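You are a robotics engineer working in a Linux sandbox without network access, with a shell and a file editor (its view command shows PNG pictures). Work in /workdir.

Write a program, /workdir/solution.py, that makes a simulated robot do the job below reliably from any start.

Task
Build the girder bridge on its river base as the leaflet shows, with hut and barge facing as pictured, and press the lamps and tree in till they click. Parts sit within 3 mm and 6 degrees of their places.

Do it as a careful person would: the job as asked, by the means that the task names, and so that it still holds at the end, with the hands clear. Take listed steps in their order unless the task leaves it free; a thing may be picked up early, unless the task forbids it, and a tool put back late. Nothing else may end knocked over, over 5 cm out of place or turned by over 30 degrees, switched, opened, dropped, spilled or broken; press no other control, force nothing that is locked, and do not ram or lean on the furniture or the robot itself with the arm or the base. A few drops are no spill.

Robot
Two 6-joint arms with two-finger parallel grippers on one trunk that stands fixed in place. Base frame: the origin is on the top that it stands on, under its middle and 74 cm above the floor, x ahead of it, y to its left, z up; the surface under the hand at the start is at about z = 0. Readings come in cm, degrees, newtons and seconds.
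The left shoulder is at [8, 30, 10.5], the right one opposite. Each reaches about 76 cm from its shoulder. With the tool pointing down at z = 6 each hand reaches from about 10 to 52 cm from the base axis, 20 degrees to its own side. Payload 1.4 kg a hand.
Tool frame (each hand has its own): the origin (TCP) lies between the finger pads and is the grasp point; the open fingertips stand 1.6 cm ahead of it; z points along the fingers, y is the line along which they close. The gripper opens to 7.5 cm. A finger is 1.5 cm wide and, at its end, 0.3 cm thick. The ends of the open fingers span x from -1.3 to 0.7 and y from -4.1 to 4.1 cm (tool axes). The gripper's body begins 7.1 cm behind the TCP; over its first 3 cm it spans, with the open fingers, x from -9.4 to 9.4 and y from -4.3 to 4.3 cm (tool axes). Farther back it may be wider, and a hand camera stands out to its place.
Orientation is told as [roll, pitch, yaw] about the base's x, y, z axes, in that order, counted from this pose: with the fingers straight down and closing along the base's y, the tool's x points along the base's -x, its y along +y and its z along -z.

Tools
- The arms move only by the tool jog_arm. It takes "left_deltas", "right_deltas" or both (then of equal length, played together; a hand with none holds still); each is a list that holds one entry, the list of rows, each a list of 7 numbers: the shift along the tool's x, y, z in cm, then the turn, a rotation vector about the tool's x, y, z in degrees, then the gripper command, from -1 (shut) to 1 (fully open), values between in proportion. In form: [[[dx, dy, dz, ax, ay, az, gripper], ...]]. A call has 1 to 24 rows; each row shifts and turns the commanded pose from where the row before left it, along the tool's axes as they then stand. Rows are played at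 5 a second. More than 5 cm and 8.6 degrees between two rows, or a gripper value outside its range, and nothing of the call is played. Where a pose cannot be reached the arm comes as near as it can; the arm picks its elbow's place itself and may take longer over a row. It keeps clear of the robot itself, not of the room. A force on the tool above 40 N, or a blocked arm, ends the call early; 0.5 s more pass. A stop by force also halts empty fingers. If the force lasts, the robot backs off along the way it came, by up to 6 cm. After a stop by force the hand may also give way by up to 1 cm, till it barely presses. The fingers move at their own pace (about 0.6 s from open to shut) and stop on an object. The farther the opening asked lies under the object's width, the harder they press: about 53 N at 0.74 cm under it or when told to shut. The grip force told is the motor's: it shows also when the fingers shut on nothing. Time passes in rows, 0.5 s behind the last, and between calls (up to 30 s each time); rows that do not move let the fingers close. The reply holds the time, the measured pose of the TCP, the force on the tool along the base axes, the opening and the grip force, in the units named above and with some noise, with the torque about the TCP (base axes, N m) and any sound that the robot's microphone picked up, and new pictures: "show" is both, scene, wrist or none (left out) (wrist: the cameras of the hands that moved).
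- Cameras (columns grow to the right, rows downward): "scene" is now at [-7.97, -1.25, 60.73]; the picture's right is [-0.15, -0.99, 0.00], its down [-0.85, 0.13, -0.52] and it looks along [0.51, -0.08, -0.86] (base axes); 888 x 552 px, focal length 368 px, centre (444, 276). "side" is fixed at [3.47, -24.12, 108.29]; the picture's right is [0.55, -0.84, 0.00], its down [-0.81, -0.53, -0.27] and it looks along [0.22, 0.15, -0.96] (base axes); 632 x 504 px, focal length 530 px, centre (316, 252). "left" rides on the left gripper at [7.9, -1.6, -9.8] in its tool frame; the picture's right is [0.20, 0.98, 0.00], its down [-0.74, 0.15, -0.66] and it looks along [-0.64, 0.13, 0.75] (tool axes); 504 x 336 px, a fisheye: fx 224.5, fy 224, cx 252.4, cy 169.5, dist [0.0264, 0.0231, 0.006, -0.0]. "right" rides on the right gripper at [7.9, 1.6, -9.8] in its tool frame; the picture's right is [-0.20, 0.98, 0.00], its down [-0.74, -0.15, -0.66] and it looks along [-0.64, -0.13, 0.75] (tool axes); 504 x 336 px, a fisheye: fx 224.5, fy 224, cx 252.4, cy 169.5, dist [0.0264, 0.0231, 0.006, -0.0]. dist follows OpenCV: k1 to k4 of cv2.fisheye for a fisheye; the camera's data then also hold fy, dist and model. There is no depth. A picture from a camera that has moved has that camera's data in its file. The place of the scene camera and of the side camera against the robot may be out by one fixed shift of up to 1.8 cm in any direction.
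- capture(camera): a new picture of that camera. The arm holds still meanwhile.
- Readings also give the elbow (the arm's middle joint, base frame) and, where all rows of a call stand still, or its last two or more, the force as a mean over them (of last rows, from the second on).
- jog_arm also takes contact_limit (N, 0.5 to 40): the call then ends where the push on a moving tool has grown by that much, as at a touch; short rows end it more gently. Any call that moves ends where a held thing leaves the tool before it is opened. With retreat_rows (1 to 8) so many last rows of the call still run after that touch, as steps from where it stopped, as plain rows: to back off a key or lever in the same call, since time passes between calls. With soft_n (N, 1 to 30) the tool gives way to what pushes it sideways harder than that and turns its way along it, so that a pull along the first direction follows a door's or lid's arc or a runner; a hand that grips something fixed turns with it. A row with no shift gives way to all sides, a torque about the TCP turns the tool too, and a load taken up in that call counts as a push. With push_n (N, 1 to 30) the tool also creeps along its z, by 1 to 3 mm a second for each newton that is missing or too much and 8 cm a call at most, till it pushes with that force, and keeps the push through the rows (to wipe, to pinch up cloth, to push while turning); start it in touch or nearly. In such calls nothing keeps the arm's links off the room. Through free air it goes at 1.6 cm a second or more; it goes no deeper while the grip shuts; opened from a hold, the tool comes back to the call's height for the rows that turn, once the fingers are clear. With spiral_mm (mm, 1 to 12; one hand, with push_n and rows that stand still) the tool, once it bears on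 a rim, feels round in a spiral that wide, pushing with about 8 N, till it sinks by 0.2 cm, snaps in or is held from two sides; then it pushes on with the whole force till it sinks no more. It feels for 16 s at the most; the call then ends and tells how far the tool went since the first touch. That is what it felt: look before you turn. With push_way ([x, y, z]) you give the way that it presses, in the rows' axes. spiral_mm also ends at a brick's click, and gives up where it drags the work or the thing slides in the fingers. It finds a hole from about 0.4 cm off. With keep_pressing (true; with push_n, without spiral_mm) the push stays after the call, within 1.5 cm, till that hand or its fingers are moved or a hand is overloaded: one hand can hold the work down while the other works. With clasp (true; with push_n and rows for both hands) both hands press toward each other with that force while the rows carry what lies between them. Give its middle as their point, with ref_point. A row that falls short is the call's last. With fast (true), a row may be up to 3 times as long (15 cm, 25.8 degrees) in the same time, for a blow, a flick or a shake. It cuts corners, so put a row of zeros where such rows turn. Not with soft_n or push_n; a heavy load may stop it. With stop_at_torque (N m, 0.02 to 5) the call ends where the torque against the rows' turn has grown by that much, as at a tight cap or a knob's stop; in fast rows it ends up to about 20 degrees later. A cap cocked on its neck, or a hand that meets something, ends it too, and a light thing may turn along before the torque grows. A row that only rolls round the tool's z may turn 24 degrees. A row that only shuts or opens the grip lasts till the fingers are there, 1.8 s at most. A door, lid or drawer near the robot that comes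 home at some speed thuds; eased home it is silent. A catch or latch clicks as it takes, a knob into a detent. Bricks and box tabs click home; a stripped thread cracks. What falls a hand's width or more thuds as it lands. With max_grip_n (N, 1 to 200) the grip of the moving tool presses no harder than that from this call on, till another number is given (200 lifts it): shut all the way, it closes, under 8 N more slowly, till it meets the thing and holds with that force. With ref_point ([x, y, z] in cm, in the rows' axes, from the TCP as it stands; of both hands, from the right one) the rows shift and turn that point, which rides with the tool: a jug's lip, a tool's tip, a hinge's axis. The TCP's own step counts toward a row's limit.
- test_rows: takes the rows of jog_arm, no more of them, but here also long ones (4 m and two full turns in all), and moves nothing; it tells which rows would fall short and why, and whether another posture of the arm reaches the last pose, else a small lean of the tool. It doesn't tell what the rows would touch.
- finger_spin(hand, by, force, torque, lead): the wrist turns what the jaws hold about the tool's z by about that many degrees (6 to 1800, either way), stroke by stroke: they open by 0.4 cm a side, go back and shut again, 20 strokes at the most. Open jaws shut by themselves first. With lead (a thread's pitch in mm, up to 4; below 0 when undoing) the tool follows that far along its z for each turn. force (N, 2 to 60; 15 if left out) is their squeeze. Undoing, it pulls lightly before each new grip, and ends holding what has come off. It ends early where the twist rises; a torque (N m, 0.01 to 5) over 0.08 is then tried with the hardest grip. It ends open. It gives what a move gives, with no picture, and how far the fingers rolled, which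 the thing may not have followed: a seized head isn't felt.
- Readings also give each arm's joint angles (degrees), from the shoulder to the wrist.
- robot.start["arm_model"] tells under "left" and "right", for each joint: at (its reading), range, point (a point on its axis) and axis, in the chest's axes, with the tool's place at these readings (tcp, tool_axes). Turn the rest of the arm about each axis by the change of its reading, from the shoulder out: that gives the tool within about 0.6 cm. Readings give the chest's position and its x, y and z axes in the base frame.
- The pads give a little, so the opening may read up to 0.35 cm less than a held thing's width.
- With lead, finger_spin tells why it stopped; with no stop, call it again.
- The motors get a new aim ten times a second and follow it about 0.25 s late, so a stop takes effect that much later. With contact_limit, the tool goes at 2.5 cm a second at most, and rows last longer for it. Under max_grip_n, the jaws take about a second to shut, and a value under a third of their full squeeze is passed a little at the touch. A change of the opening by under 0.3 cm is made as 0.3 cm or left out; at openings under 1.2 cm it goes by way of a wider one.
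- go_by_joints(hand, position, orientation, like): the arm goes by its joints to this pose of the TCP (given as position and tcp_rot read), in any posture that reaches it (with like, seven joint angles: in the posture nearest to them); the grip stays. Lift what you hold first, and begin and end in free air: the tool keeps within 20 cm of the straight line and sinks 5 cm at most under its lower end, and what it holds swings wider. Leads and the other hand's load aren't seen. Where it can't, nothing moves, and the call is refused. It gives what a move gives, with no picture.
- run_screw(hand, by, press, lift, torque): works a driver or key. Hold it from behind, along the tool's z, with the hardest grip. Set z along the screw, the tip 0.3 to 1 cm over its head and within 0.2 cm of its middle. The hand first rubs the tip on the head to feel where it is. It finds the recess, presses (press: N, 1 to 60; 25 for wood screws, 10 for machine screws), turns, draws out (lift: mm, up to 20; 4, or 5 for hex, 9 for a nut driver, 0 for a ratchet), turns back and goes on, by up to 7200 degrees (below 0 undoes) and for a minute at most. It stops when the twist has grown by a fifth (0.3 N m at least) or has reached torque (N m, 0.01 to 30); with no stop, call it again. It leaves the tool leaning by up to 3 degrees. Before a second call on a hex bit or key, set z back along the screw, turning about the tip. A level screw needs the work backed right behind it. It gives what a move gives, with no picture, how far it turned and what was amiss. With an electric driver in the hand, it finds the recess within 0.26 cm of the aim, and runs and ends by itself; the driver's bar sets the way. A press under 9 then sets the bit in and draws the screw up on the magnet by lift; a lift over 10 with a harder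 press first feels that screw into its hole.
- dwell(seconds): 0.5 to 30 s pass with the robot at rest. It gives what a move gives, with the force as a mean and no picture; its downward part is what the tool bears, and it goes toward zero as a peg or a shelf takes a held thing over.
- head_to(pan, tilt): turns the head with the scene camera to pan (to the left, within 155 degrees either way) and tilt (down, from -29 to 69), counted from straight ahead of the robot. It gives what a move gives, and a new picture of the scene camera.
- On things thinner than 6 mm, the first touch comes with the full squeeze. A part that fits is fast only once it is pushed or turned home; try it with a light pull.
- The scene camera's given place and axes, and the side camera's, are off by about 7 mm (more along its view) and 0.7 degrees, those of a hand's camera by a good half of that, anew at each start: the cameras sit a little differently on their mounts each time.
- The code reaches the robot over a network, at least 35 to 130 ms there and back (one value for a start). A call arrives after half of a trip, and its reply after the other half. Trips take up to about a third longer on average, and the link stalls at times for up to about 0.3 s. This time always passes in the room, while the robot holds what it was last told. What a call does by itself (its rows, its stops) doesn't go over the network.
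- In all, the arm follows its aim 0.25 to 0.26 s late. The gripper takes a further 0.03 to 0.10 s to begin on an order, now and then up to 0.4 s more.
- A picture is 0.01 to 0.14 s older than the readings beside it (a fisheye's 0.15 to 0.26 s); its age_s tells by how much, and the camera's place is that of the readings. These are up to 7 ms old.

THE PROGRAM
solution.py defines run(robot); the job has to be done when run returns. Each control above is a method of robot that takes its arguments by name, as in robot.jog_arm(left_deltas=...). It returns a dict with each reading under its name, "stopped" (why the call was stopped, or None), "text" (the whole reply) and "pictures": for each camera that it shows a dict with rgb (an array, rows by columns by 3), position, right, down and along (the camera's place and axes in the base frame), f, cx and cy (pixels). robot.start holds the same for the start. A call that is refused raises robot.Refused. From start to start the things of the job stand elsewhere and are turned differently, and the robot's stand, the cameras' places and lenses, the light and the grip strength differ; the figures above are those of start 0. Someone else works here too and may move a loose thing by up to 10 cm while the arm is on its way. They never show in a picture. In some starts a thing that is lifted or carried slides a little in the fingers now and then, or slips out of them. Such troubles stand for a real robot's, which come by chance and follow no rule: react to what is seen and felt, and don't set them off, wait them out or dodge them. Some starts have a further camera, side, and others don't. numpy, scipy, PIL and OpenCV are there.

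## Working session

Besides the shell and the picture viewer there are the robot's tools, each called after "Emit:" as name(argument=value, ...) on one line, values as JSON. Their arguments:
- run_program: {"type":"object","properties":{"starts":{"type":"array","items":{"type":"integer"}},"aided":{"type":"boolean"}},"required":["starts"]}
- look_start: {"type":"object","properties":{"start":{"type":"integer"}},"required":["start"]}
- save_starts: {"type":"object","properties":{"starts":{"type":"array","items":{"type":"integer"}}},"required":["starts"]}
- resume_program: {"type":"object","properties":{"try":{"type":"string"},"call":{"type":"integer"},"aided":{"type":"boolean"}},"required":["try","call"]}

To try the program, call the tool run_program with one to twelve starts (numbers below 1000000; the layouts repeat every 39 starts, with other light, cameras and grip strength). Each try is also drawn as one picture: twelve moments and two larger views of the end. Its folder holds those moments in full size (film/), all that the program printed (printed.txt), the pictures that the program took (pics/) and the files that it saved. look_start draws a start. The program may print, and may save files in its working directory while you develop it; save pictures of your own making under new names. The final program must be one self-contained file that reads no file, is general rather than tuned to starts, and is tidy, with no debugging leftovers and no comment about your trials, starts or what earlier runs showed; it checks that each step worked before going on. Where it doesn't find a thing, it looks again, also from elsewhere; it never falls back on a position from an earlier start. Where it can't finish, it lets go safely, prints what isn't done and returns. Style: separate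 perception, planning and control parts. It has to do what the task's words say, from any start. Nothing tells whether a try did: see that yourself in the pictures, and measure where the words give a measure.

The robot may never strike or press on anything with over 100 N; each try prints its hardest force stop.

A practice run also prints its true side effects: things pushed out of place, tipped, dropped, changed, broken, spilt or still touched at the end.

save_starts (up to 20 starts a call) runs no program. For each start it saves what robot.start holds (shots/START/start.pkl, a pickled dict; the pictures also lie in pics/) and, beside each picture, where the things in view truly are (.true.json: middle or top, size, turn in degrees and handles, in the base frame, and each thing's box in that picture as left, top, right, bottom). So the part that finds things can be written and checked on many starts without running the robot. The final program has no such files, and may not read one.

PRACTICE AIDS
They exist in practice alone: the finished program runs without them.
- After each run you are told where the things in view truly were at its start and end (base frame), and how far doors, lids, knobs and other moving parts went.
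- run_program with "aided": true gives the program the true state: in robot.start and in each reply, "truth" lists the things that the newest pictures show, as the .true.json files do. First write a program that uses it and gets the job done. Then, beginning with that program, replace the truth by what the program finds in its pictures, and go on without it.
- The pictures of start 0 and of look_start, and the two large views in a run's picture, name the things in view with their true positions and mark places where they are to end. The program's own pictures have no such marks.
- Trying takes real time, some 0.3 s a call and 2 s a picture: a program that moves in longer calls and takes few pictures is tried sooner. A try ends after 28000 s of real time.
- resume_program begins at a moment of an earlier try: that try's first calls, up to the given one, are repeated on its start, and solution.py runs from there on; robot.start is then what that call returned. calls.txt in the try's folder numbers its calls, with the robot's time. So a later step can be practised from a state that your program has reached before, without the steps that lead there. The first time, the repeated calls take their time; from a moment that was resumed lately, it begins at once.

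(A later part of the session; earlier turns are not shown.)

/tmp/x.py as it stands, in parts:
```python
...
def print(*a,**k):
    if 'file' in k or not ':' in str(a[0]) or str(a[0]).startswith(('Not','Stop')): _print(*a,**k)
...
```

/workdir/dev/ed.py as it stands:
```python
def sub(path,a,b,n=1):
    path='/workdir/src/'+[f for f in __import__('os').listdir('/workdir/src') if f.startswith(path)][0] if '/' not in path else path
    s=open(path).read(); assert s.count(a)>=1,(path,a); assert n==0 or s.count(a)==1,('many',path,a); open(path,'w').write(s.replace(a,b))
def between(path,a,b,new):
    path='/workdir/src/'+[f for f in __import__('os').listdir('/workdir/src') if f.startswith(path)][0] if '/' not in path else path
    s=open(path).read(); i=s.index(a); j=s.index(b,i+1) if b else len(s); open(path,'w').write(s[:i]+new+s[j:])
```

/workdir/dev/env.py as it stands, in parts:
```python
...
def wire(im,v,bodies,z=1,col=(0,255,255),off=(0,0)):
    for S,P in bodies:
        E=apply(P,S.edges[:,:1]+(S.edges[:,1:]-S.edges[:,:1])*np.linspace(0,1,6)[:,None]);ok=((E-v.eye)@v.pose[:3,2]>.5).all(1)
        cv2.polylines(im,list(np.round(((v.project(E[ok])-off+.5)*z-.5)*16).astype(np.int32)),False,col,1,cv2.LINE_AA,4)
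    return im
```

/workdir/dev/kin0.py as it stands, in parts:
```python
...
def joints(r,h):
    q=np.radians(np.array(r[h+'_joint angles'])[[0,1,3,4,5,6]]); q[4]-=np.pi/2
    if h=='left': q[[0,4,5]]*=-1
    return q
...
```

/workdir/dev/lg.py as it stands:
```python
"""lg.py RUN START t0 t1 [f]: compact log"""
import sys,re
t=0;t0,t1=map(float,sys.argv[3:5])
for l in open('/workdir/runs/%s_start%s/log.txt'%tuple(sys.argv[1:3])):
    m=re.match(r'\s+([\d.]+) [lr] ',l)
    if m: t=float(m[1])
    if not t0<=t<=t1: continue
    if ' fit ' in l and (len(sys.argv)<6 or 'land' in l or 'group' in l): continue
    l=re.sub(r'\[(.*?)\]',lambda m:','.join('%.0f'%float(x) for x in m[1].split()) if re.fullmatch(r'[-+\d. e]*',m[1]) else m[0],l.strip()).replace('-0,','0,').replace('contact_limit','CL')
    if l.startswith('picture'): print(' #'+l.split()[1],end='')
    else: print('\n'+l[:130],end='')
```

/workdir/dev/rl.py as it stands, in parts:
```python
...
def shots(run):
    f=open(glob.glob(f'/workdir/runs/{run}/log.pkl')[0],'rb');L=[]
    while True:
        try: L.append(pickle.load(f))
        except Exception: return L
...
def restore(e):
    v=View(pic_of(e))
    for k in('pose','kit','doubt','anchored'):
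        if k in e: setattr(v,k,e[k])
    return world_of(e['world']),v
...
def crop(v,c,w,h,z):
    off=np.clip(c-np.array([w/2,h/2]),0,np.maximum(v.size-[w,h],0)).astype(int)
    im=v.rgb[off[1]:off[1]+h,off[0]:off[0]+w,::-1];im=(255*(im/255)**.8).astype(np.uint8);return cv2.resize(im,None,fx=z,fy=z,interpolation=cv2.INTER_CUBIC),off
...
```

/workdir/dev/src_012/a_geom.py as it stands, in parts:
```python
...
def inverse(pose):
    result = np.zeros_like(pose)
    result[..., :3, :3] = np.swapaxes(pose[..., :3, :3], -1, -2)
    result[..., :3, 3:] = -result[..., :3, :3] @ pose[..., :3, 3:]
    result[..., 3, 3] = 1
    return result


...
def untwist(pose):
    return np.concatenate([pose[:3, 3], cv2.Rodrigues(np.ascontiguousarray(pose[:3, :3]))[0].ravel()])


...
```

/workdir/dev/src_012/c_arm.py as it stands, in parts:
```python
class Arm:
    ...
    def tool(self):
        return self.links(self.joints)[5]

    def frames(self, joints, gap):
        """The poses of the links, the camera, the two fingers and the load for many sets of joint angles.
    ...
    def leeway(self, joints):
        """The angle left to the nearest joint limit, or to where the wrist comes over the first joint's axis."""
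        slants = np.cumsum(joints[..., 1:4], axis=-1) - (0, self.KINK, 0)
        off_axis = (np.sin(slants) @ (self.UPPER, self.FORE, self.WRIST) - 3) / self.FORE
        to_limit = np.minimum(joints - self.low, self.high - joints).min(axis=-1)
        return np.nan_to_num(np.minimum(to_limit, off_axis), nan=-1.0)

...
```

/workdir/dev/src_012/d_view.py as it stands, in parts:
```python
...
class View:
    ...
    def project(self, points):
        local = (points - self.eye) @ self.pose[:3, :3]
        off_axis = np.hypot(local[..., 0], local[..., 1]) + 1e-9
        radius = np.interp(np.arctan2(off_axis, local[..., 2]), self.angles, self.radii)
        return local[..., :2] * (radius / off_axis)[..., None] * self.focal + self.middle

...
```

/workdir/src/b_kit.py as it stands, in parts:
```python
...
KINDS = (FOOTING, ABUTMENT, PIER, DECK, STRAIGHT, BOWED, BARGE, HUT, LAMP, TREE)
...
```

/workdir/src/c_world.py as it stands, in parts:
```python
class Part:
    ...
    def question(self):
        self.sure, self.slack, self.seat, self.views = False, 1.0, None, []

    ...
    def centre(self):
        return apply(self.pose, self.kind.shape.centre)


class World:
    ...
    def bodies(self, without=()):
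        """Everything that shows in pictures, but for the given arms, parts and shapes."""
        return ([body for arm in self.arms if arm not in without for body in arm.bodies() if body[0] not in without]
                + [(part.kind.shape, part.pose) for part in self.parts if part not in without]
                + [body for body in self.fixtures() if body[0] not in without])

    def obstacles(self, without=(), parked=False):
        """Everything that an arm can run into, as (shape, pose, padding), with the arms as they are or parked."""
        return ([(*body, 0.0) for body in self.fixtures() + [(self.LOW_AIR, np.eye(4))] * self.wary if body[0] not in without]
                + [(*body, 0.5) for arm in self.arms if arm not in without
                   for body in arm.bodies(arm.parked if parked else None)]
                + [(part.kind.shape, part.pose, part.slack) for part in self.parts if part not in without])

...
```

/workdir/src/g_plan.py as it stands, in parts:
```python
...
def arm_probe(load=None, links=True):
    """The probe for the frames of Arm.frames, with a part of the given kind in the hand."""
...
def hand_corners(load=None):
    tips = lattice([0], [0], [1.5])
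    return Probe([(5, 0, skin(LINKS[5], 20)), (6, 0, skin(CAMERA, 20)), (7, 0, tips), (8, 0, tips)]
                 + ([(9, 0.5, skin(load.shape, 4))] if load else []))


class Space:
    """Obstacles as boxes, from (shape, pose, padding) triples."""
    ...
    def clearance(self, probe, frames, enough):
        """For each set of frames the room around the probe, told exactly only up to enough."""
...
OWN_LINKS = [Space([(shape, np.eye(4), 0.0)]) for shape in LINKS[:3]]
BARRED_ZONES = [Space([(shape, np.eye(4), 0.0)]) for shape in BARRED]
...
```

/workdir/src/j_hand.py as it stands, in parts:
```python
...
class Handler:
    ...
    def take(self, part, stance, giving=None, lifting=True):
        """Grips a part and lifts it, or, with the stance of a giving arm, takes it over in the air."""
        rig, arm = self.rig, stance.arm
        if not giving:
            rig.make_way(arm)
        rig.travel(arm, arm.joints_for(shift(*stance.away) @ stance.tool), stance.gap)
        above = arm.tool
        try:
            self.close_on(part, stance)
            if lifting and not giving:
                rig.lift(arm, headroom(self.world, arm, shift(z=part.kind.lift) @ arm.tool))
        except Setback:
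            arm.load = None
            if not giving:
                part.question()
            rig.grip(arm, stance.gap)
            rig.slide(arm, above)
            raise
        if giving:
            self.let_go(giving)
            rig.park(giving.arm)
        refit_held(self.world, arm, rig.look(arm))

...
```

```bash
cd /workdir && sed -n '151,205p' src/g_plan.py; sed -n '/^def plan_views/,$p' src/g_plan.py; sed -n '/^def audit/,/^def /p' src/f_find.py; cd dev;  python lg.py 015 175 623 662 | cut -c1-100
```

```text
    def _free_share(self, start, end):
        """How much of a straight way can be gone."""
        shares = (1 - np.cos(np.linspace(0, math.pi, int(joint_distance(start, end) / 1.8) + 5))) / 2
        joints = start + shares[1:, None] * (end - start)
        wanted = (np.minimum(self.end_room, 0.7 * self.strictness * self.end_room) - 0.05
                  + 0.1 * self.strictness ** 1.5 * joint_distance(joints[:, None], self.ends))
        free = self._room(joints) > np.minimum(wanted.min(axis=1), 0.99 * self.strictness * TRANSIT_ROOM)
        free &= self.arm.leeway(joints) > min(self.arm.leeway(self.ends).min() - DEG, 0)
        return shares[np.cumprod(free).sum()]

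    def _aim(self, tree, attempt):
        """Random joint angles: above the tree's root, drawn in between the two ends, or near any of its tips."""
        arm, boldness = self.arm, min(attempt / 60, 1)
        if attempt % 6 in (1, 2):
            rise = RANDOM.uniform(4, 14) * (UP + RANDOM.normal(0, 0.15 + 0.8 * boldness, 3))
            aim = arm.joints_for(shift(*rise) @ arm.links(tree[0][0])[5])
        elif attempt % 6 in (3, 4):
            aim = self.ends[0] + RANDOM.uniform() * (self.ends[1] - self.ends[0]) + RANDOM.normal(0, boldness / 2, 6)
            aim[1:5] += RANDOM.uniform(0.2, 1) * (RANDOM.choice(TUCKED) - aim[1:5])
        else:
            aim = np.full(6, np.nan)
        if not np.isfinite(aim).all():
            aim = tree[RANDOM.integers(len(tree))][-1] + RANDOM.normal(0, 5, 6) / JOINT_REACH
        return np.clip(aim, arm.low + 2 * DEG, arm.high - 2 * DEG)

    def _grow(self, tree, aim):
        """Adds to a tree the route that gets nearest to the aim, and gives it; None if it gets nowhere."""
        route = tree[joint_distance(np.array([route[-1] for route in tree]), aim).argmin()]
        share = self._free_share(route[-1], aim)
        if share < 1 and share * joint_distance(route[-1], aim) < 1:
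            return None
        tree.append(route + [aim if share == 1 else route[-1] + 0.8 * share * (aim - route[-1])])
        return tree[-1]

    def _shorten(self, route):
        path, here = [], 0
        while here < len(route) - 1:
            here = next(there for there in range(len(route) - 1, here, -1)
                        if there == here + 1 or self._free_share(route[here], route[there]) == 1)
            path.append(route[here])
        return path


def headroom(world, arm, tool):
    """The pose up to 3 cm above a tool pose at which a loaded arm begins or ends its travel."""
    tools = np.array([shift(z=rise) @ tool for rise in range(4)])
    joints = arm.joints_for(tools)
    room = arm_room(Space(world.obstacles([arm, arm.load])), arm.frames(np.nan_to_num(joints), arm.gap))
    fine = (arm.leeway(joints) > 0.5 * DEG) & (room > min(room[0], 0.8) - 0.05)
    return tools[np.cumprod(fine[1:]).sum()]


def plan_views(world, arm, target, nearest, without=(), unlike=()):
    """Costs and joint angles, best first, at which the hand's camera sees the target, if possible not from some eyes."""
    angles = RANDOM.uniform((0, 32, -80, 10, -25), (360, 85, 80, 28, 25), (9000, 5)) * DEG
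def plan_views(world, arm, target, nearest, without=(), unlike=()):
    """Costs and joint angles, best first, at which the hand's camera sees the target, if possible not from some eyes."""
    angles = RANDOM.uniform((0, 32, -80, 10, -25), (360, 85, 80, 28, 25), (9000, 5)) * DEG
    (azimuth, elevation, roll, above, aside), ranges = angles.T, nearest + 32 * RANDOM.uniform(0, 1, len(angles)) ** 2
    cameras = turn(2, azimuth) @ turn(0, -90 * DEG - elevation) @ turn(2, roll)
    sight = cameras[:, :3, 2].copy()
    cameras[:, :3, 3] = target - sight * ranges[:, None]
    joints = arm.joints_for(cameras @ turn(1, aside) @ turn(0, -above) @ inverse(arm.mount))
    costs = (0.1 * ranges + 0.012 * joint_distance(joints, arm.joints) + 2 * np.abs(elevation - 52 * DEG)
             + np.hypot(above - 15 * DEG, aside))
    for eye in unlike:
        costs += 4 * np.maximum(sight @ unit(target - eye), 0) ** 8
    chosen = np.flatnonzero(arm.leeway(joints) > 4.5 * DEG)
    chosen = chosen[np.argsort(costs[chosen])]
    space, bodies = Space(world.obstacles([arm, arm.load], parked=True)), world.bodies([*world.arms, *without])
    for start in range(0, len(chosen), 60):
        batch = chosen[start:start + 60]
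        in_view = cast(bodies, target, -sight[batch])[0] * ranges[batch] < 1
        room = arm_room(space, arm.frames(joints[batch], WIDEST), arm.load and arm.load.kind)
        for number in batch[in_view & (room > 1.8)]:
            yield costs[number], joints[number]


def hand_frames(arm, tools, gaps):
    """Like Arm.frames for the hand alone, from tool poses."""
    shut, opened = arm.frames(np.array([arm.joints] * 2), [0, 1])
    return (tools @ inverse(shut[5]))[:, None] @ (shut + np.reshape(gaps, (-1, 1, 1, 1)) * (opened - shut))


@functools.cache
def grasps_of(kind):
    """All ways to hold a kind of part: the tool's poses in its frame, the widths, and a cost for each."""
    poses, widths, costs = [], [], []
    for axis, faces, cost, points in kind.grips:
        for point, sign, angle in itertools.product(points, (1, -1), np.arange(36) * 10 * DEG):
            closing, ahead = sign * np.eye(3)[axis], np.eye(3)[(axis + 1) % 3]
            pose = frame(np.array([np.cross(closing, ahead), closing, ahead]).T, point)
            pose = pose @ turn(1, angle) @ shift(*-FINGERTIP)
            if not poses or np.abs((kind.symmetries @ pose)[:, None] - poses).max(axis=(2, 3)).min() > 1e-6:
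                poses.append(pose)
                widths.append(faces)
                costs.append(cost + 0.25 * math.hypot(*point[:2]))
    poses, widths, costs = np.array(poses), np.array(widths), np.array(costs)
    frames = hand_frames(Arm("left", shift(7.9, 0, -8.6)), poses, widths + (0.7 if kind is TREE else 0.1))
    clear = Space([(kind.shape, np.eye(4), 0.0)]).clearance(arm_probe(None, False), frames, 0.1) > 0.01
    return poses[clear], widths[clear], costs[clear]


class Stop:
    """A pose in which a part rests, with the variants in which a hand may meet it there.

    A girder may lean a little in its slot. With skew, the fingers may close askew and so pull the part straight.
    """

    def __init__(self, kind, pose, cost=0.0, spare=1.4, skew=False):
        leans = (0, -3.5, 3.5, -6.5, 6.5, -10, 10) if kind in GIRDERS and pose[2, 2] > 0.9 else (0,)
        skews = list(itertools.product((0, -11, 11), (0, -20, 20))) if skew and not kind.round else [(0, 0)]
        variants = [(kind.levelled(pose) @ twin, shift(z=0.45) @ turn(0, lean * DEG) @ shift(z=-0.45),
                     shift(*FINGERTIP) @ turn(0, roll * DEG) @ turn(2, spin * DEG) @ shift(*-FINGERTIP),
                     cost + 0.035 * lean ** 2 + 0.3 * abs(roll) + 0.2 * abs(spin), spare + 1.2 * bool(roll or spin))
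                    for twin in kind.symmetries for lean in leans for roll, spin in skews]
        self.rests, self.leans, self.skews, self.extra, self.spares = (np.array(column) for column in zip(*variants))
        self.costs = self.examined = None
        self.stances = {}

    def tools(self, variants, grasps):
        return self.rests[variants] @ self.leans[variants] @ grasps @ self.skews[variants]


class Stance:
    """How an arm takes a part that rests in a pose, or leaves it there.

    reach is the tool's pose against the resting part, grasp that against the held part, and away the way that the
    open hand goes back.
    """

    def __init__(self, arm, rest, tool, grasp, width, gap, away, in_air=False):
        self.arm, self.rest, self.tool, self.reach, self.grasp = arm, rest, tool, inverse(rest) @ tool, grasp
        self.width, self.gap, self.away, self.in_air = width, gap, away, in_air


def posture_costs(arm, tools):
    """How awkward tool poses are for an arm; infinite where it cannot take them."""
    joints = arm.joints_for(tools)
    leeway = arm.leeway(joints) / DEG
    overlook = tools[:, 2, :3] @ unit(arm.mount[:3, 3])
    costs = (0.2 + (np.maximum(12.5 - leeway, 0) / 9) ** 2 + 1.5 * (1 + tools[:, 2, 2])
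             + 5 * np.maximum(0.45 - overlook, 0) + 0.3 * joints[:, 4] ** 2)
    return np.where(leeway > 1.5, costs, np.inf)


class Transfer:
    """Finds the cheapest chain of stances that brings a part to one of the goal poses.

    The graph has a node for each stop (a pose in which the part rests) and for each hold (an arm with a grasp).
    Stops link the holds that work there, and holds of different arms are linked by hand-overs in the air.
    Links are first priced by the arm's posture alone and examined only when the cheapest route uses them.
    """

    HANDOVER, PASSING_SPARE, BATCH = 7.0, 2.0, 32

    def __init__(self, world, part, goals, stopovers=(), skew=False, handovers=False, shunned=()):
        self.world, self.part, self.goals = world, part, list(range(1, len(goals) + 1))
        self.spaces = {arm: Space(world.obstacles([arm, part], parked=True)) for arm in world.arms}
        self.itself = Space([(part.kind.shape, np.eye(4), 0.0)])
        self.grasps, self.widths, self.grasp_costs = grasps_of(part.kind)
        holder = world.holder(part)
        if holder:
            self.grasps = np.concatenate([self.grasps, [inverse(holder.hold)]])
            self.widths, self.grasp_costs = np.append(self.widths, holder.gap + 0.2), np.append(self.grasp_costs, 0)
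        self.count, self.twins = len(self.grasps), part.kind.symmetries[::6 if part.kind.round else 1]
        self.stops = [Stop(part.kind, part.pose, skew=skew), *goals, *stopovers]
        for stop in self.stops:
            stop.costs = np.hstack([self._estimate(stop, arm, shunned) for arm in world.arms])
            stop.examined = np.zeros(stop.costs.shape, bool)
        if holder:
            self.stops[0].costs[:], self.stops[0].examined[:] = np.inf, True
            self.stops[0].costs[0, (world.arms.index(holder) + 1) * self.count - 1] = 0.1
        self.passes, self.meetings = self._estimate_passes() if handovers else np.zeros((0, 0, 1)), {}
        self.cost, self.chain = self._solve()

    def _estimate(self, stop, arm, shunned):
        corners = apply(self.grasps, np.vstack([lattice((-9.5, 0), (-4.3, 4.3), [-7]), arm.mount[:3, 3]]))
        variant, grasp = np.nonzero((corners @ stop.rests[:, 2, :3].T + stop.rests[:, 2, 3]).min(axis=1).T > 0.3)
        tools = stop.tools(variant, self.grasps[grasp])
        costs = np.full((len(stop.rests), self.count), np.inf, np.float32)
        costs[variant, grasp] = posture_costs(arm, tools) + 0.7 * self.grasp_costs[grasp] + stop.extra[variant]
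        for tool in (tool for other_arm, tool in shunned if other_arm is arm):
            apart = angle_between(tools, tool) / (35 * DEG) + np.linalg.norm((tools - tool)[:, :3, 3], axis=1) / 4
            costs[variant, grasp] += 4 * np.maximum(1 - apart, 0)
        return costs

    def _estimate_passes(self):
        """A cost for each grasp of the left hand with each grasp of the right hand on each twin of the part."""
        tips, palms = np.moveaxis(apply(self.twins @ self.grasps[:, None], [FINGERTIP, (0, 0, -9)]), 2, 0)
        apart = distance(palms[:, None, :1], palms)
        likely = ((apart > 16) & (distance(tips[:, None, :1], tips) > 1.5)
                  & (distance(palms[:, None, :1], tips) > 9.2) & (distance(tips[:, None, :1], palms) > 9.2))
        return np.where(likely, self.HANDOVER + 0.1 * np.abs(apart - 20), np.inf)

    def _solve(self):
        first_hold = len(self.stops)
        links = np.array([stop.costs.min(axis=0) for stop in self.stops])
        for _ in range(120):
            passes = self.passes.min(axis=2)
            (stops, holds), (left, right) = np.nonzero(np.isfinite(links)), np.nonzero(np.isfinite(passes))
            ends = np.append(stops, first_hold + left), first_hold + np.append(holds, self.count + right)
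            graph = csr_array((np.append(links[stops, holds], passes[left, right]), ends),
                              shape=(first_hold + 2 * self.count,) * 2)
            route, remaining = cheapest_route(graph, self.goals)
            if route is None:
                break
            spent, chain, sound, untried = dijkstra(graph, False, 0), [], True, []
            for a, b in itertools.pairwise(route):
                number, hold = min(a, b), max(a, b) - first_hold
                if number >= first_hold:
                    pair = number - first_hold, hold - self.count
                    link = *pair, self.passes[pair].argmin()
                    untried += [link] * (link not in self.meetings)
                    chain += self.meetings.get(link, [])[::1 if a < b else -1]
                    continue
                stop = self.stops[number]
                link = stop.costs[:, hold].argmin(), hold
                if not stop.examined[link]:
                    further_costs = np.minimum(spent[number] + remaining, remaining[number] + spent)
                    self._examine_stop(stop, further_costs[first_hold:])
                    links[number], sound = stop.costs.min(axis=0), False
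                chain.append(stop.stances.get(link))
            if sound and not untried:
                return remaining[0], chain
            if sound:
                self._examine_pass(*untried[0])
        return np.inf, None

    def _examine_stop(self, stop, further_costs):
        """Examines the most promising stances at a stop: the grip, the lift and the open hand's way back."""
        promise = np.where(stop.examined, np.inf, stop.costs + further_costs)
        best = np.argsort(promise, axis=None)[:min(self.BATCH, np.isfinite(promise).sum())]
        all_variants, all_holds = np.unravel_index(best, promise.shape)
        stop.examined[all_variants, all_holds] = True
        for side in np.unique(all_holds // self.count):
            arm, chosen = self.world.arms[side], all_holds // self.count == side
            variants, holds = all_variants[chosen], all_holds[chosen]
            grasps, widths = self.grasps[holds % self.count], self.widths[holds % self.count]
            tools, gaps = stop.tools(variants, grasps), np.minimum(widths + stop.spares[variants], WIDEST)
            room = self._room(arm, tools, gaps, np.tile(self.part.kind.lift * UP, (len(holds), 1)), (0, 0.5, 1))
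            aways, away_room = self._ways_back(arm, tools, gaps, stop.rests[variants], room > 0.03)
            extra = 2 * (1 - room) ** 2 + 6 * np.maximum(0.4 - away_room, 0)
            stop.costs[variants, holds] += np.where(np.minimum(room, away_room) > 0.03, extra, np.inf)
            for variant, hold, *details in zip(variants, holds, tools, grasps, widths, gaps, aways):
                stop.stances[variant, hold] = Stance(arm, stop.rests[variant], *details)

    def _ways_back(self, arm, tools, gaps, rests, wanted):
        """The best straight way off the part for each tool pose, backward, upward or between, and its room."""
        aways, room = np.zeros((len(tools), 3)), np.full(len(tools), -1.0)
        beyond = apply(rests, self.part.kind.shape.points) - apply(tools, [FINGERTIP])
        for rise in (0, 0.5, 1):
            cases = np.flatnonzero(wanted & (room < 0.4))
            if len(cases):
                ways = unit(rise * UP - (1 - rise) * tools[cases, :3, 2])
                ways *= np.clip(np.einsum("npi,ni->np", beyond[cases], ways).max(axis=1) + 1.8, 2.5, 8)[:, None]
                found = self._room(arm, tools[cases], gaps[cases], ways, (0, 0.3, 0.65, 1), rests[cases])
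                better = found > room[cases]
                aways[cases[better]], room[cases[better]] = ways[better], found[better]
        return aways, room

    def _room(self, arm, tools, gaps, ways, shares, part_poses=None):
        """The least room of an open hand on straight ways, with the part as an obstacle if its poses are given."""
        moved = np.repeat(tools, len(shares), axis=0)
        moved[:, :3, 3] += (ways[:, None] * np.array(shares)[:, None]).reshape(-1, 3)
        joints = arm.joints_for(moved)
        frames = arm.frames(np.nan_to_num(joints), np.repeat(gaps, len(shares)))
        room = np.where(arm.leeway(joints) > -DEG, arm_room(self.spaces[arm], frames, None, 1.0), -1)
        if part_poses is not None:
            local = np.repeat(inverse(part_poses), len(shares), axis=0)[:, None] @ frames
            room = np.minimum(room, self.itself.clearance(arm_probe(None, False), local, 1.0))
        return room.reshape(len(tools), -1).min(axis=1)

    def _crowding_costs(self, side, grasp, twins, costs):
        """Raises the costs of passes from one hand's grasp by how near the other hand comes on its way in or out."""
        others, turns = np.nonzero(np.isfinite(costs))
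        gaps = np.minimum(self.widths + self.PASSING_SPARE, WIDEST)
        frames = hand_frames(self.world.arms[side], self.grasps[[grasp] * 2], [gaps[grasp], self.widths[grasp]])
        hand = Space([(shape, pose, 0.0) for poses in frames for shape, pose in zip(ARM_SHAPES[5:], poses[5:])])
        for back in (0, 2.5, 5) if len(others) else ():
            tools = twins[turns] @ self.grasps[others] @ shift(z=-back)
            frames = hand_frames(self.world.arms[1 - side], tools, gaps[others])
            room = hand.clearance(arm_probe(None, False), frames, 1.5)
            crowding = np.where(room > 0.45, self.HANDOVER + 3 * (1.5 - room), np.inf)
            costs[others, turns] = np.maximum(costs[others, turns], crowding)

    def _examine_pass(self, left, right, twin):
        """Looks for a pose in the air in which both arms can hold the part, best with their cameras looking down."""
        self._crowding_costs(0, left, self.twins, self.passes[left])
        self._crowding_costs(1, right, inverse(self.twins), self.passes[:, right])
        estimate, self.passes[left, right, twin] = self.passes[left, right, twin], np.inf
        if not np.isfinite(estimate):
            return
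        twins, grasps, widths = self.twins[[0, twin]], self.grasps[[left, right]], self.widths[[left, right]]
        tools = twins @ grasps
        left_palm, right_palm = apply(tools, [(0, 0, -9)])[:, 0]
        yaw, roll, spin = RANDOM.uniform((-110, -135, 0), (110, -45, 360), (4000, 3)).T * DEG
        poses = turn(2, yaw) @ turn(0, roll) @ turn(2, spin) @ upright(unit(left_palm - right_palm))
        poses[:, :3, 3] = RANDOM.uniform((16, -16, 12), (42, 16, 36), (len(poses), 3))
        gazes = [(tool @ arm.mount)[:3, 2] for arm, tool in zip(self.world.arms, tools)]
        merit = -0.02 * (poses[:, 0, 3] + poses[:, 2, 3]) - 0.6 * (poses[:, 2, :3] @ sum(gazes))
        poses = self.world.stand @ poses
        leeway = np.min([arm.leeway(arm.joints_for(poses @ tool)) for arm, tool in zip(self.world.arms, tools)], axis=0)
        merit = np.where(leeway > 6.5 * DEG, merit + np.minimum(leeway / (20 * DEG), 1), -np.inf)
        for number in np.argsort(-merit)[:min(30, np.isfinite(merit).sum())]:
            holds = zip(self.world.arms, poses[number] @ twins, poses[number] @ tools, grasps, widths)
            stances = [Stance(arm, pose, tool, grasp, width, min(width + self.PASSING_SPARE, WIDEST),
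                              -5.5 * tool[:3, 2], True) for arm, pose, tool, grasp, width in holds]
            if self._arms_apart(stances) and all(
                    self._room(s.arm, s.tool[None], [s.gap], s.away[None], (0, 0.3, 0.6, 1), s.rest[None]) > 0.3
                    for s in stances):
                self.passes[left, right, twin] = estimate + max(0, 1 - leeway[number] / (18 * DEG))
                self.meetings[left, right, twin] = stances
                return

    def _arms_apart(self, stances):
        """Whether each arm keeps well away from the room and from the links behind the other's hand."""
        frames = [s.arm.frames(s.arm.joints_for(s.tool)[None], s.gap) for s in stances]
        links = [Space([(shape, pose, 0.0) for shape, pose in zip(LINKS[:5], poses[0])]) for poses in frames]
        return all(other.clearance(arm_probe(), own, 3) > 2.2
                   and arm_room(self.spaces[stance.arm], own, self.part.kind) > 1.9
                   for stance, own, other in zip(stances, frames, links[::-1]))


def free_places(world, part, count):
    """Places on level ground with room for a part, the best first."""
    radius = part.kind.shape.radius
    places = lattice(np.arange(-44, 8, 2.5), np.arange(-46, 52, 2.5))
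    heights = np.array([ground_height(*(places + corner).T) for corner in lattice(*[(-radius, radius)] * 2)])
    places = np.column_stack([places, heights[0]])[(np.ptp(heights, axis=0) == 0) & (heights[0] <= BOARD_TOP)]
    places = places[np.all((places[:, :2] > np.array([TABLE.low[0], CABLES_Y]) + radius)
                           & (places[:, :2] < TABLE.high[:2] - radius - 2), axis=1)]
    room = Space(world.obstacles([*world.arms, part, TABLE, BOARD])).room_at(places + UP, radius + 6)
    reaches = np.array([distance(places[:, :2], (arm.stand @ arm.foot)[:2, 3]) for arm in world.arms])
    merit = room - 0.1 * reaches.max(axis=0) - 0.1 * np.abs(reaches - 40).min(axis=0)
    ahead, aside, _ = apply(inverse(world.stand), places).T
    merit[(room < radius + 1) | (ahead < 11) | (np.hypot(ahead, aside) < 17)] = -np.inf
    for _ in range(count):
        if np.isfinite(merit.max()):
            place = places[merit.argmax()]
            merit[distance(places, place) < 9] = -np.inf
            yield place


def stopovers(world, part, spots=8):
    """Stops at which the part can be left for a while: free slots for a girder, else free level ground."""
    if part.kind in GIRDERS:
        return [Stop(part.kind, slot, 4.0, 1.1) for slot in RACK_SLOTS if world.vacant(slot, [part])]
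    return [Stop(part.kind, shift(*place) @ yaw @ rest, 2.5) for place in free_places(world, part, spots)
            for yaw in turn(2, RANDOM.uniform(0, 1) + np.arange(8) * 45 * DEG) for rest in part.kind.steady_rests]


def in_the_way(world, seat):
    """The loose parts that lie in or on a seat."""
    space = Space([(seat.kind.shape, shift(z=rise) @ seat.pose, 0.0) for rise in (0, seat.kind.lift)])
    return [part for part in world.loose()
            if space.room_at(apply(part.pose, skin(part.kind.shape, 1.0)), 1).min() < 0.4]


def plan_transfer(world, seat, parts, shunned):
    """The best transfer of one of the parts to the seat; harder means are tried only if the simple ones are poor."""
    best, girder = None, seat.kind in GIRDERS
    for good_enough, roundabout, handovers in ((6, False, False), (0 if girder else 17, True, False), (0, True, True)):
        for part in parts:
            transfer = Transfer(world, part, [Stop(part.kind, seat.pose, spare=0.9)],
                                stopovers(world, part) if roundabout else (),
                                roundabout and not girder, handovers, shunned)
            if transfer.chain and (best is None or transfer.cost < best.cost):
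                best = transfer
        if best and best.cost < good_enough:
            break
    return best


def plan_setting_aside(world, part, shunned, away_from=()):
    """A transfer of a part to any free place that is well away from some points; None if there is none."""
    goals = [stop for stop in stopovers(world, part, 12) if all(distance(stop.rests[0, :3, 3], point) > 19 for point in away_from)]
    transfer = goals and Transfer(world, part, goals, (), part.kind not in GIRDERS, False, shunned)
    return transfer if transfer and transfer.chain else None


def plan_grip(world, part, shunned):
    """The best stance for gripping a part where it is, whatever is to follow; None if there is none."""
    chain = Transfer(world, part, [Stop(part.kind, part.pose, skew=True)], skew=True, shunned=shunned).chain
    return chain and chain[0]


def plan_release(world, arm):
    """Two tool poses, one above the other, between which a load may be lowered however it lies in the fingers."""
    space, top = Space(world.obstacles([arm, arm.load], parked=True)), 2 * arm.load.kind.shape.radius + 2
    for place, yaw in itertools.product(free_places(world, arm.load, 12), RANDOM.uniform(-90, 90, 6)):
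        tools = np.array([shift(*place + rise * UP) for rise in (top, 2.2)]) @ turn(2, yaw * DEG) @ turn(1, math.pi)
        joints = arm.joints_for(tools)
        if arm.leeway(joints).min() > 4 * DEG and arm_room(space, arm.frames(joints, WIDEST)).min() > 0.5:
            return tools
    return None


def plan_clearing(world, places, keep, shunned):
    """A transfer that takes the loose part nearest to some crowded places well away from them."""
    for part in sorted(world.loose(), key=lambda other: distance(places, other.centre).min()):
        if part not in keep and distance(places, part.centre).min() < 17 and part.kind not in GIRDERS:
            transfer = plan_setting_aside(world, part, shunned, places)
            if transfer:
                return transfer
    return None
def audit(world, view):
    """Puts in doubt the loose parts that the head's camera no longer sees where they were."""
    for part in world.loose():
        if visible_share(world, part, view) > 0.6:
            fit = fit_part(part.kind, part.pose, doubt_of(0.25, 2), view, world.bodies([part]), most=120)
            if fit.quality < min(0.6 * part.clarity, part.clarity - 0.15):
                part.question()
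            part.clarity = fit.quality

623.3 l 4 miss 1,0,1 F 0,0,1 gap 7.18 #107
SETBACK there is no free way
SETBACK there is no free way
SETBACK there is no free way
SETBACK there is no free way
SETBACK there is no free way
641.7 l 11 fast miss 0,-1,-1 F 0,1,0 gap 7.18 #108
FOUND deck -34,12,1 t1 q0.49
661.1 l 18 fast miss 1,0,1 F 1,1,1 gap 7.18
```

```bash
cd /workdir/dev && python - <<'EOF'
from ed import *
sub('j_','''            if not giving:
                part.question()
''','''            if not giving:
                part.pose = stance.rest
                part.question()
''')
EOF
python lg.py 015 157 846 905 f| grep -v "APPRAISE"; python lg.py 015 182 318 356 | tail -14
```

```text
846.5 l 0 miss  F -2,2,-1 gap 1.6
848.3 l 4 miss -1,-2,0 F -4,3,-2 gap 1.6 #148
fit straight girder q0.58 n62/0.59 0,0,-1,-1,0,0
fit straight girder q0.58 n62/0.59 0,0,-1,0,0,0
SEATED front right straight girder #149
PLAN rear middle bowed girder bowed girder -1,35,4 t5 1.4 l(t25 w0.7) l(t30 w0.7) t=850
856.9 l 25 fast miss 0,1,-0 F -1,-1,-1 gap 1.6
859.5 l 8 fast miss 0,1,-0 F 2,0,0 gap 1.6
860.5 l 0 miss  F 0,0,-0 gap 2.11 #150
fit bowed girder q0.73 n105/0.75 0,0,0,0,0,-0
fit bowed girder q0.73 n105/0.75 0,0,0,0,0,-0
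863.2 l 7 miss 2,-17,3 F -3,2,17 gap 2.11
864.8 l 3 miss 2,-14,-0 F -2,0,25 gap 2.11
866.2 l 2 miss 1,-10,-1 F -4,0,28 gap 2.11 #151
fit bowed girder q0.39 n94/0.40 1,-3,-2,-3,0,0
fit bowed girder q0.39 n94/0.40 1,-3,-2,-3,0,0
867.8 l 2 miss -2,-21,2 F -6,2,40 gap 2.11 NOTE stopped in row 4 (left hand): the force on the tool passed its limit at 42 N (the 
SETBACK stopped in row 4 (left hand): the force on the tool passed its limit at 42 N (the readings are from after the stop); the c
869.8 l 5 miss 0,9,-2 F 2,1,0 gap 2.11 #152
873.6 l 6 fast miss -1,1,-1 F 0,0,-2 gap 2.11
877.6 l 15 fast miss -1,0,1 F -2,-3,-0 gap 2.11
879.0 l 0 miss  F 0,-1,-0 gap 7.49 #153
PLAN rear middle bowed girder bowed girder -12,35,4 t5 1.4 l(t26 w0.7) l(t30 w0.7) t=879
881.3 l 0 miss  F 2,2,-0 gap 2.09
885.0 l 15 fast miss 0,-1,1 F 2,0,1 gap 2.09
887.2 l 6 fast miss 0,0,-1 F 1,1,0 gap 2.09 #154
fit bowed girder q0.80 n103/0.81 0,0,0,0,0,-0
fit bowed girder q0.80 n103/0.81 0,0,0,0,0,-0
890.0 l 7 miss 1,0,1 F 0,-1,1 gap 2.09 #155
fit bowed girder q0.26 n42/0.30 0,0,0,-1,0,0
fit bowed girder q0.25 n42/0.30 0,0,0,-1,0,0
SETBACK the bowed girder is not where it was
892.3 l 5 miss 0,0,-3 F 0,0,-1 gap 2.09 #156
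895.6 l 5 fast miss -1,0,0 F 0,0,-3 gap 2.09
900.0 l 17 fast miss 0,-2,1 F 0,0,1 gap 2.09
901.4 l 0 miss  F 0,1,-0 gap 7.51 #157
PLAN rear middle bowed girder bowed girder -12,35,3 t0 2.0 l(t30 w0.7) l(t30 w0.7) t=901
903.6 l 0 miss  F 0,1,0 gap 2.14
326.5 r 0 miss  F 0,0,0 gap 4.4
330.4 r 16 fast miss 0,-2,-0 F 0,-2,1 gap 4.4
335.1 r 21 fast miss -2,2,-1 F -4,-1,-1 gap 4.4
336.9 r 6 fast miss 0,1,0 F -9,-1,-2 gap 4.4
338.6 r 4 fast miss 0,0,1 F -5,-1,0 gap 4.4 #38
341.2 r 7 miss 0,0,-2 F -1,0,-0 gap 4.4 #39
SETBACK row 1 steps farther than a row can; nothing moved
341.2 r 1 miss 28,10,47 F -1,0,-0 gap 4.4
343.4 r 5 miss 0,1,-1 F 6,1,-0 gap 4.4 #40
349.4 r 15 fast miss 2,-2,-0 F -2,0,-2 gap 4.4
353.7 r 17 fast miss -1,-2,2 F -7,-1,-1 gap 4.4
355.3 r 0 miss  F 1,0,-0 gap 7.5 #41
APPRAISE 1 foo -> footing 21,-28,2 t1 trust 0.61 lead 4.08
PLAN right footing footing 21,-28,2 t1 14.4 r(t49 w3.0) r(t50 w3.0) l(t10 w5.6) l(t10 w5.6) t=355
```

```bash
cd /workdir/dev && python rl.py 15_157:150,151,151p,155 ; python - <<'EOF'
from rl import *
L=shots('015_start182')
for i in (38,39,40):
    w,v=restore(L[i]);a=w.arms[1];print(np.degrees(a.joints).round(1),np.degrees(a.leeway(a.joints)))
L=shots('015_start157')
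for i in (150,151):
    w,v=restore(L[i]);a=w.arms[0];print(np.degrees(a.joints).round(1),a.tool.round(2),untwist(v.kit)*10)
EOF
sed -n '/def told_joints/,/def learn_mount/p' ../src/c_arm.py | head -90
```

```text
[ 15.1  56.3  48.6  37.2 -39.3 -42.7] 17.148532847876076
[ 18.8  67.8  31.8  41.9 -33.4 -37.6] 0.34728932935189794
[ 15.4  56.3  48.6  37.1 -38.4 -42. ] 17.097002499604503
[  8.8  14.6  95.8  63.5 -24.9 -83.1] [[-0.01 -1.    0.02 -1.42]
 [-0.91  0.02  0.42 33.19]
 [-0.42 -0.02 -0.91  8.73]
 [ 0.    0.    0.    1.  ]] [ 0.536  0.572 -0.075  0.004 -0.007  0.003]
[  9.   17.8 101.7  54.8 -26.6 -82.8] [[-0.02 -1.    0.01 -1.  ]
 [-0.89  0.02  0.45 33.87]
 [-0.45 -0.01 -0.89  4.53]
 [ 0.    0.    0.    1.  ]] [0. 0. 0. 0. 0. 0.]
    def told_joints(self, tool):
        """Inverse kinematics for one or many poses; not-a-number where the pose is too far."""
        rotation = tool[..., :3, :3]
        centre = tool[..., :3, 3] - rotation @ self.TOOL - self.foot[:3, 3]
        swing = np.arctan2(centre[..., 1], centre[..., 0])
        local = turn(2, -swing)[..., :3, :3] @ rotation
        lean = -np.arcsin(np.clip(local[..., 1, 2], -1, 1))
        pitch = np.arctan2(local[..., 0, 2], local[..., 2, 2]) % (2 * math.pi)
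        rest = (turn(0, -lean) @ turn(1, -pitch))[..., :3, :3] @ local
        out = np.hypot(centre[..., 0], centre[..., 1]) - 2 - self.WRIST * np.sin(pitch)
        up = centre[..., 2] - self.WRIST * np.cos(pitch)
        cosine = (out ** 2 + up ** 2 - self.UPPER ** 2 - self.FORE ** 2) / (2 * self.UPPER * self.FORE)
        elbow = np.arccos(np.where(np.abs(cosine) < 1, cosine, np.nan))
        shoulder = np.arctan2(out, up) - np.arctan2(self.FORE * np.sin(elbow), self.UPPER + self.FORE * cosine)
        return np.stack([swing, shoulder, elbow + self.KINK, pitch - shoulder - elbow - self.KINK, lean,
                         np.arctan2(rest[..., 1, 0], rest[..., 0, 0])], axis=-1)

    def _slack(self, joints, errors):
        """True minus told joint angles."""
        links = self.told_links(joints)
        torque, weight, moment = np.zeros(np.shape(joints)), 0.0, 0.0
        for number, place, mass in self.MASSES[::-1]:
            link = links[..., number, :3, :]
            weight, moment = weight + 0.098 * mass, moment + 0.098 * mass * (link @ (*place, 1))
            lever, axis = moment - weight * link[..., 3], link[..., (2, 1, 1, 1, 0, 2)[number]]
            torque[..., number] = lever[..., 0] * axis[..., 1] - lever[..., 1] * axis[..., 0]
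        return errors[self.OFFSET] + errors[self.SAG] * torque

    def _stand(self, errors):
        return self.stand @ self.foot @ twist(errors[self.FOOT]) @ inverse(self.foot)

    def links(self, joints, errors=None):
        """Where the links truly are at these told joint angles."""
        errors = self.errors if errors is None else errors
        return self._stand(errors) @ self.told_links(joints + self._slack(joints, errors))

    @property
    def tool(self):
        return self.links(self.joints)[5]

    def frames(self, joints, gap):
        """The poses of the links, the camera, the two fingers and the load for many sets of joint angles.

        Two more follow: where, seen from the hand, the robot takes its own base and this arm's upper link to be.
        """
        links, told = self.links(joints), self.told_links(joints)
        believed = links[:, 5:] @ inverse(told[:, 5:])
        riders = links[:, 5:] @ np.array([self.mount, np.eye(4), np.eye(4), self.hold])
        riders[:, 1:3, :3, 3] += riders[:, 1:3, :3, 1] * np.reshape(gap, (-1, 1, 1)) * [[0.5], [-0.5]]
        return np.concatenate([links, riders, believed, believed @ told[:, 1:2]], axis=1)

    def bodies(self, joints=None):
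        return list(zip(ARM_SHAPES, self.frames(np.array([self.joints if joints is None else joints]), self.gap)[0]))

    def joints_for(self, tool):
        """The told joint angles at which the tool truly has this pose."""
        true = self.told_joints(inverse(self._stand(self.errors)) @ tool)
        return true - self._slack(true - self.errors[self.OFFSET], self.errors)

    def leeway(self, joints):
        """The angle left to the nearest joint limit, or to where the wrist comes over the first joint's axis."""
        slants = np.cumsum(joints[..., 1:4], axis=-1) - (0, self.KINK, 0)
        off_axis = (np.sin(slants) @ (self.UPPER, self.FORE, self.WRIST) - 3) / self.FORE
        to_limit = np.minimum(joints - self.low, self.high - joints).min(axis=-1)
        return np.nan_to_num(np.minimum(to_limit, off_axis), nan=-1.0)

    def feasible(self, joints):
        """The nearest joint angles within the limits that leave the fingertips, or the load's foot, in place."""
        def place(angles):
            return apply(self.told_tool(angles), [self.hold[:3, 3] if self.load else FINGERTIP]).swapaxes(-1, -2)

        near = np.clip(joints, self.low, self.high)
        slopes = np.concatenate([place(near + step) - place(near) for step in 1e-4 * np.eye(6)[:3]], axis=-1) / 1e-4
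        for _ in range(2):
            near[..., :3] += np.linalg.solve(slopes, place(joints) - place(near))[..., 0]
        return np.clip(near, self.low, self.high)

    @property
    def mount(self):
        return self.told_mount @ twist(self.errors[self.MOUNT])

    def _camera(self, joints, errors):
        return self.links(joints, errors)[..., 5, :, :] @ self.told_mount @ twist(errors[self.MOUNT])

    def _camera_slopes(self, joints):
        """The camera poses, and how they move in their own axes with each error."""
        poses = self._camera(joints, self.errors)
        moved = [small_twist(inverse(poses) @ self._camera(joints, self.errors + step)) / 1e-5
                 for step in np.eye(len(self.errors)) * 1e-5]
        return poses, np.stack(moved, axis=-1)
```

View /workdir/v/a.png

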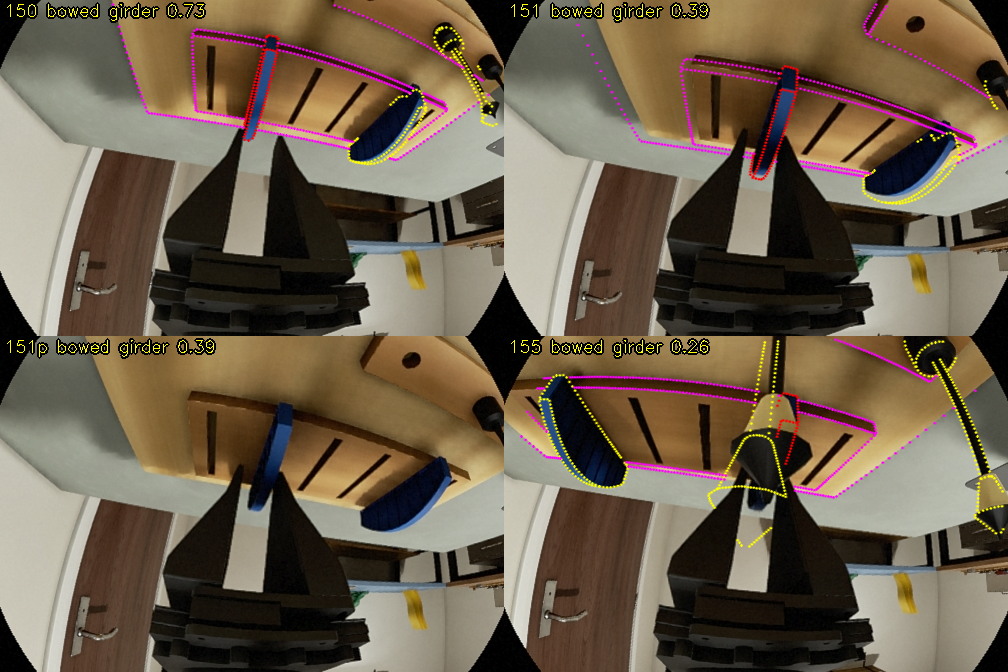

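```bash
cd /workdir/dev && python - <<'EOF'
from rl import *
L=shots('015_start157')
w,v=restore(L[151]);a=w.arms[0]
print([(p.kind.name[:5],p.centre.round(0)) for p in w.parts if not p.seat]);print('foot',(a.stand@a.foot)[:3,3],untwist(w.stand))
F=a.frames(a.joints[None],a.gap)
for S,P,pad in w.obstacles([a]):
    r=Space([(S,P,0.)]).clearance(arm_probe(),F,4)[0]
    if r<3: print([n for n,x in globals().items() if x is S and n!='S'] or [k.name for k in KINDS if k.shape is S],P[:3,3].round(),round(r,1))
for n,l in enumerate(OWN_LINKS): print('own',n,l.clearance(hand_corners(),inverse(F[:,[n]])@F,6),l.clearance(arm_probe(None,False),inverse(F[:,[n]])@F,6))
for n,l in enumerate(BARRED_ZONES,10): print('barred',n,l.clearance(arm_probe(None,False),inverse(F[:,[n]])@F,6))
w2,v2=restore(L[152]);c=v2.project(np.array([-1,24,9.]));im,off=crop(v2,c,200,150,4);im2=wire(im.copy(),v2,a.bodies(),4,(0,255,255),off)
cv2.imwrite('/workdir/v/a.png',np.hstack([im,im2]))
EOF
sed -n '/^FINGER_FRONT/,$p' ../src/b_kit.py | cut -c1-150
```

```text
[('bowed', array([-12.,  35.,   4.])), ('bowed', array([-1., 35.,  3.])), ('barge', array([27., 30.,  2.])), ('tree', array([ 6., 24.,  5.])), ('hut', array([-27.,   8.,   2.])), ('lamp', array([-16.,  26.,   5.])), ('lamp', array([-11.,  26.,   5.]))]
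foot [-35.371  24.606  10.5  ] [-41.293  -5.415   0.      0.      0.      0.002]
['RACKS'] [0. 0. 0.] 1.1
['BOARD'] [0. 0. 0.] 1.9
['TABLE'] [0. 0. 0.] 2.9
['bowed girder'] [-1. 35.  1.] 0.6
['abutment'] [ 3. 17.  2.] 0.1
['tree'] [ 6. 24.  1.] 2.8
own 0 [6.] [6.]
own 1 [6.] [6.]
own 2 [6.] [6.]
barred 10 [6.]
barred 11 [6.]
FINGER_FRONT, FINGERTIP, WIDEST = 0.61, np.array([-0.1, 0, 0.75]), 7.5


def finger(side):
    rings = [[(x, side * y, z) for x in (FINGER_FRONT, rear) for y in faces] for z, rear, *faces in FINGER_SECTIONS]
    shape = Shape([Solid(front + back, "finger") for front, back in itertools.pairwise(rings)])
    heights = shape.edges[:, :, 2]
    outline = (heights.min(axis=1) > -3.3) & ((np.ptp(heights, axis=1) > 0.1) | (heights[:, 0] > 1))
    shape.edges, shape.edge_normals = shape.edges[outline], shape.edge_normals[outline]
    return shape


def casing(*boxes):
    return Shape([block(*box, "motley") for box in boxes])


FINGERS = (finger(1), finger(-1))
LINKS = (casing(((-3.8, 5.5), 9, (-4.5, 3.5))),
         casing((6, 6.4, (3, 23)), (6.8, 9.6, (20, 29.8))),
         casing(((-8.8, 2), 9.6, (-3, 8)), ((-8.8, -3), 6.6, (8, 27.6))),
         casing(((-3, 3), 8, (-3, 3)), ((-9.6, -2), 6.4, (0, 10.6))),
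         casing((6, 6, (-3.5, 8.2))),
         casing(((-9.5, 0.7), 8.6, (-8.7, -6.9)), ((-9.5, -6), 3, (-11, -8.7)), ((-2, 8), 4, (-12.4, -11))))
CAMERA = casing((2.4, 2.4, (-2.4, -0.05)))
BARRED = (casing(*(((1.5, 10.5), about(y, 22.4), (-5, 6.9)) for y in (-30, 30))), casing((9, 7.4, (-4.5, 23))))
ARM_SHAPES = (*LINKS, CAMERA, *FINGERS)
ARM_FOOT = casing((7.4, 20, (-5, 0.5)), (7.6, 7.6, (0, 6)))
TRUNK = [(casing((10.6, 10.6, (-5, 2)), (7.6, 8, (2, 11))), np.eye(4)),
         (casing((4.5, 4.5, (0, 46))), shift(z=10) @ turn(1, -19 * DEG))]
```

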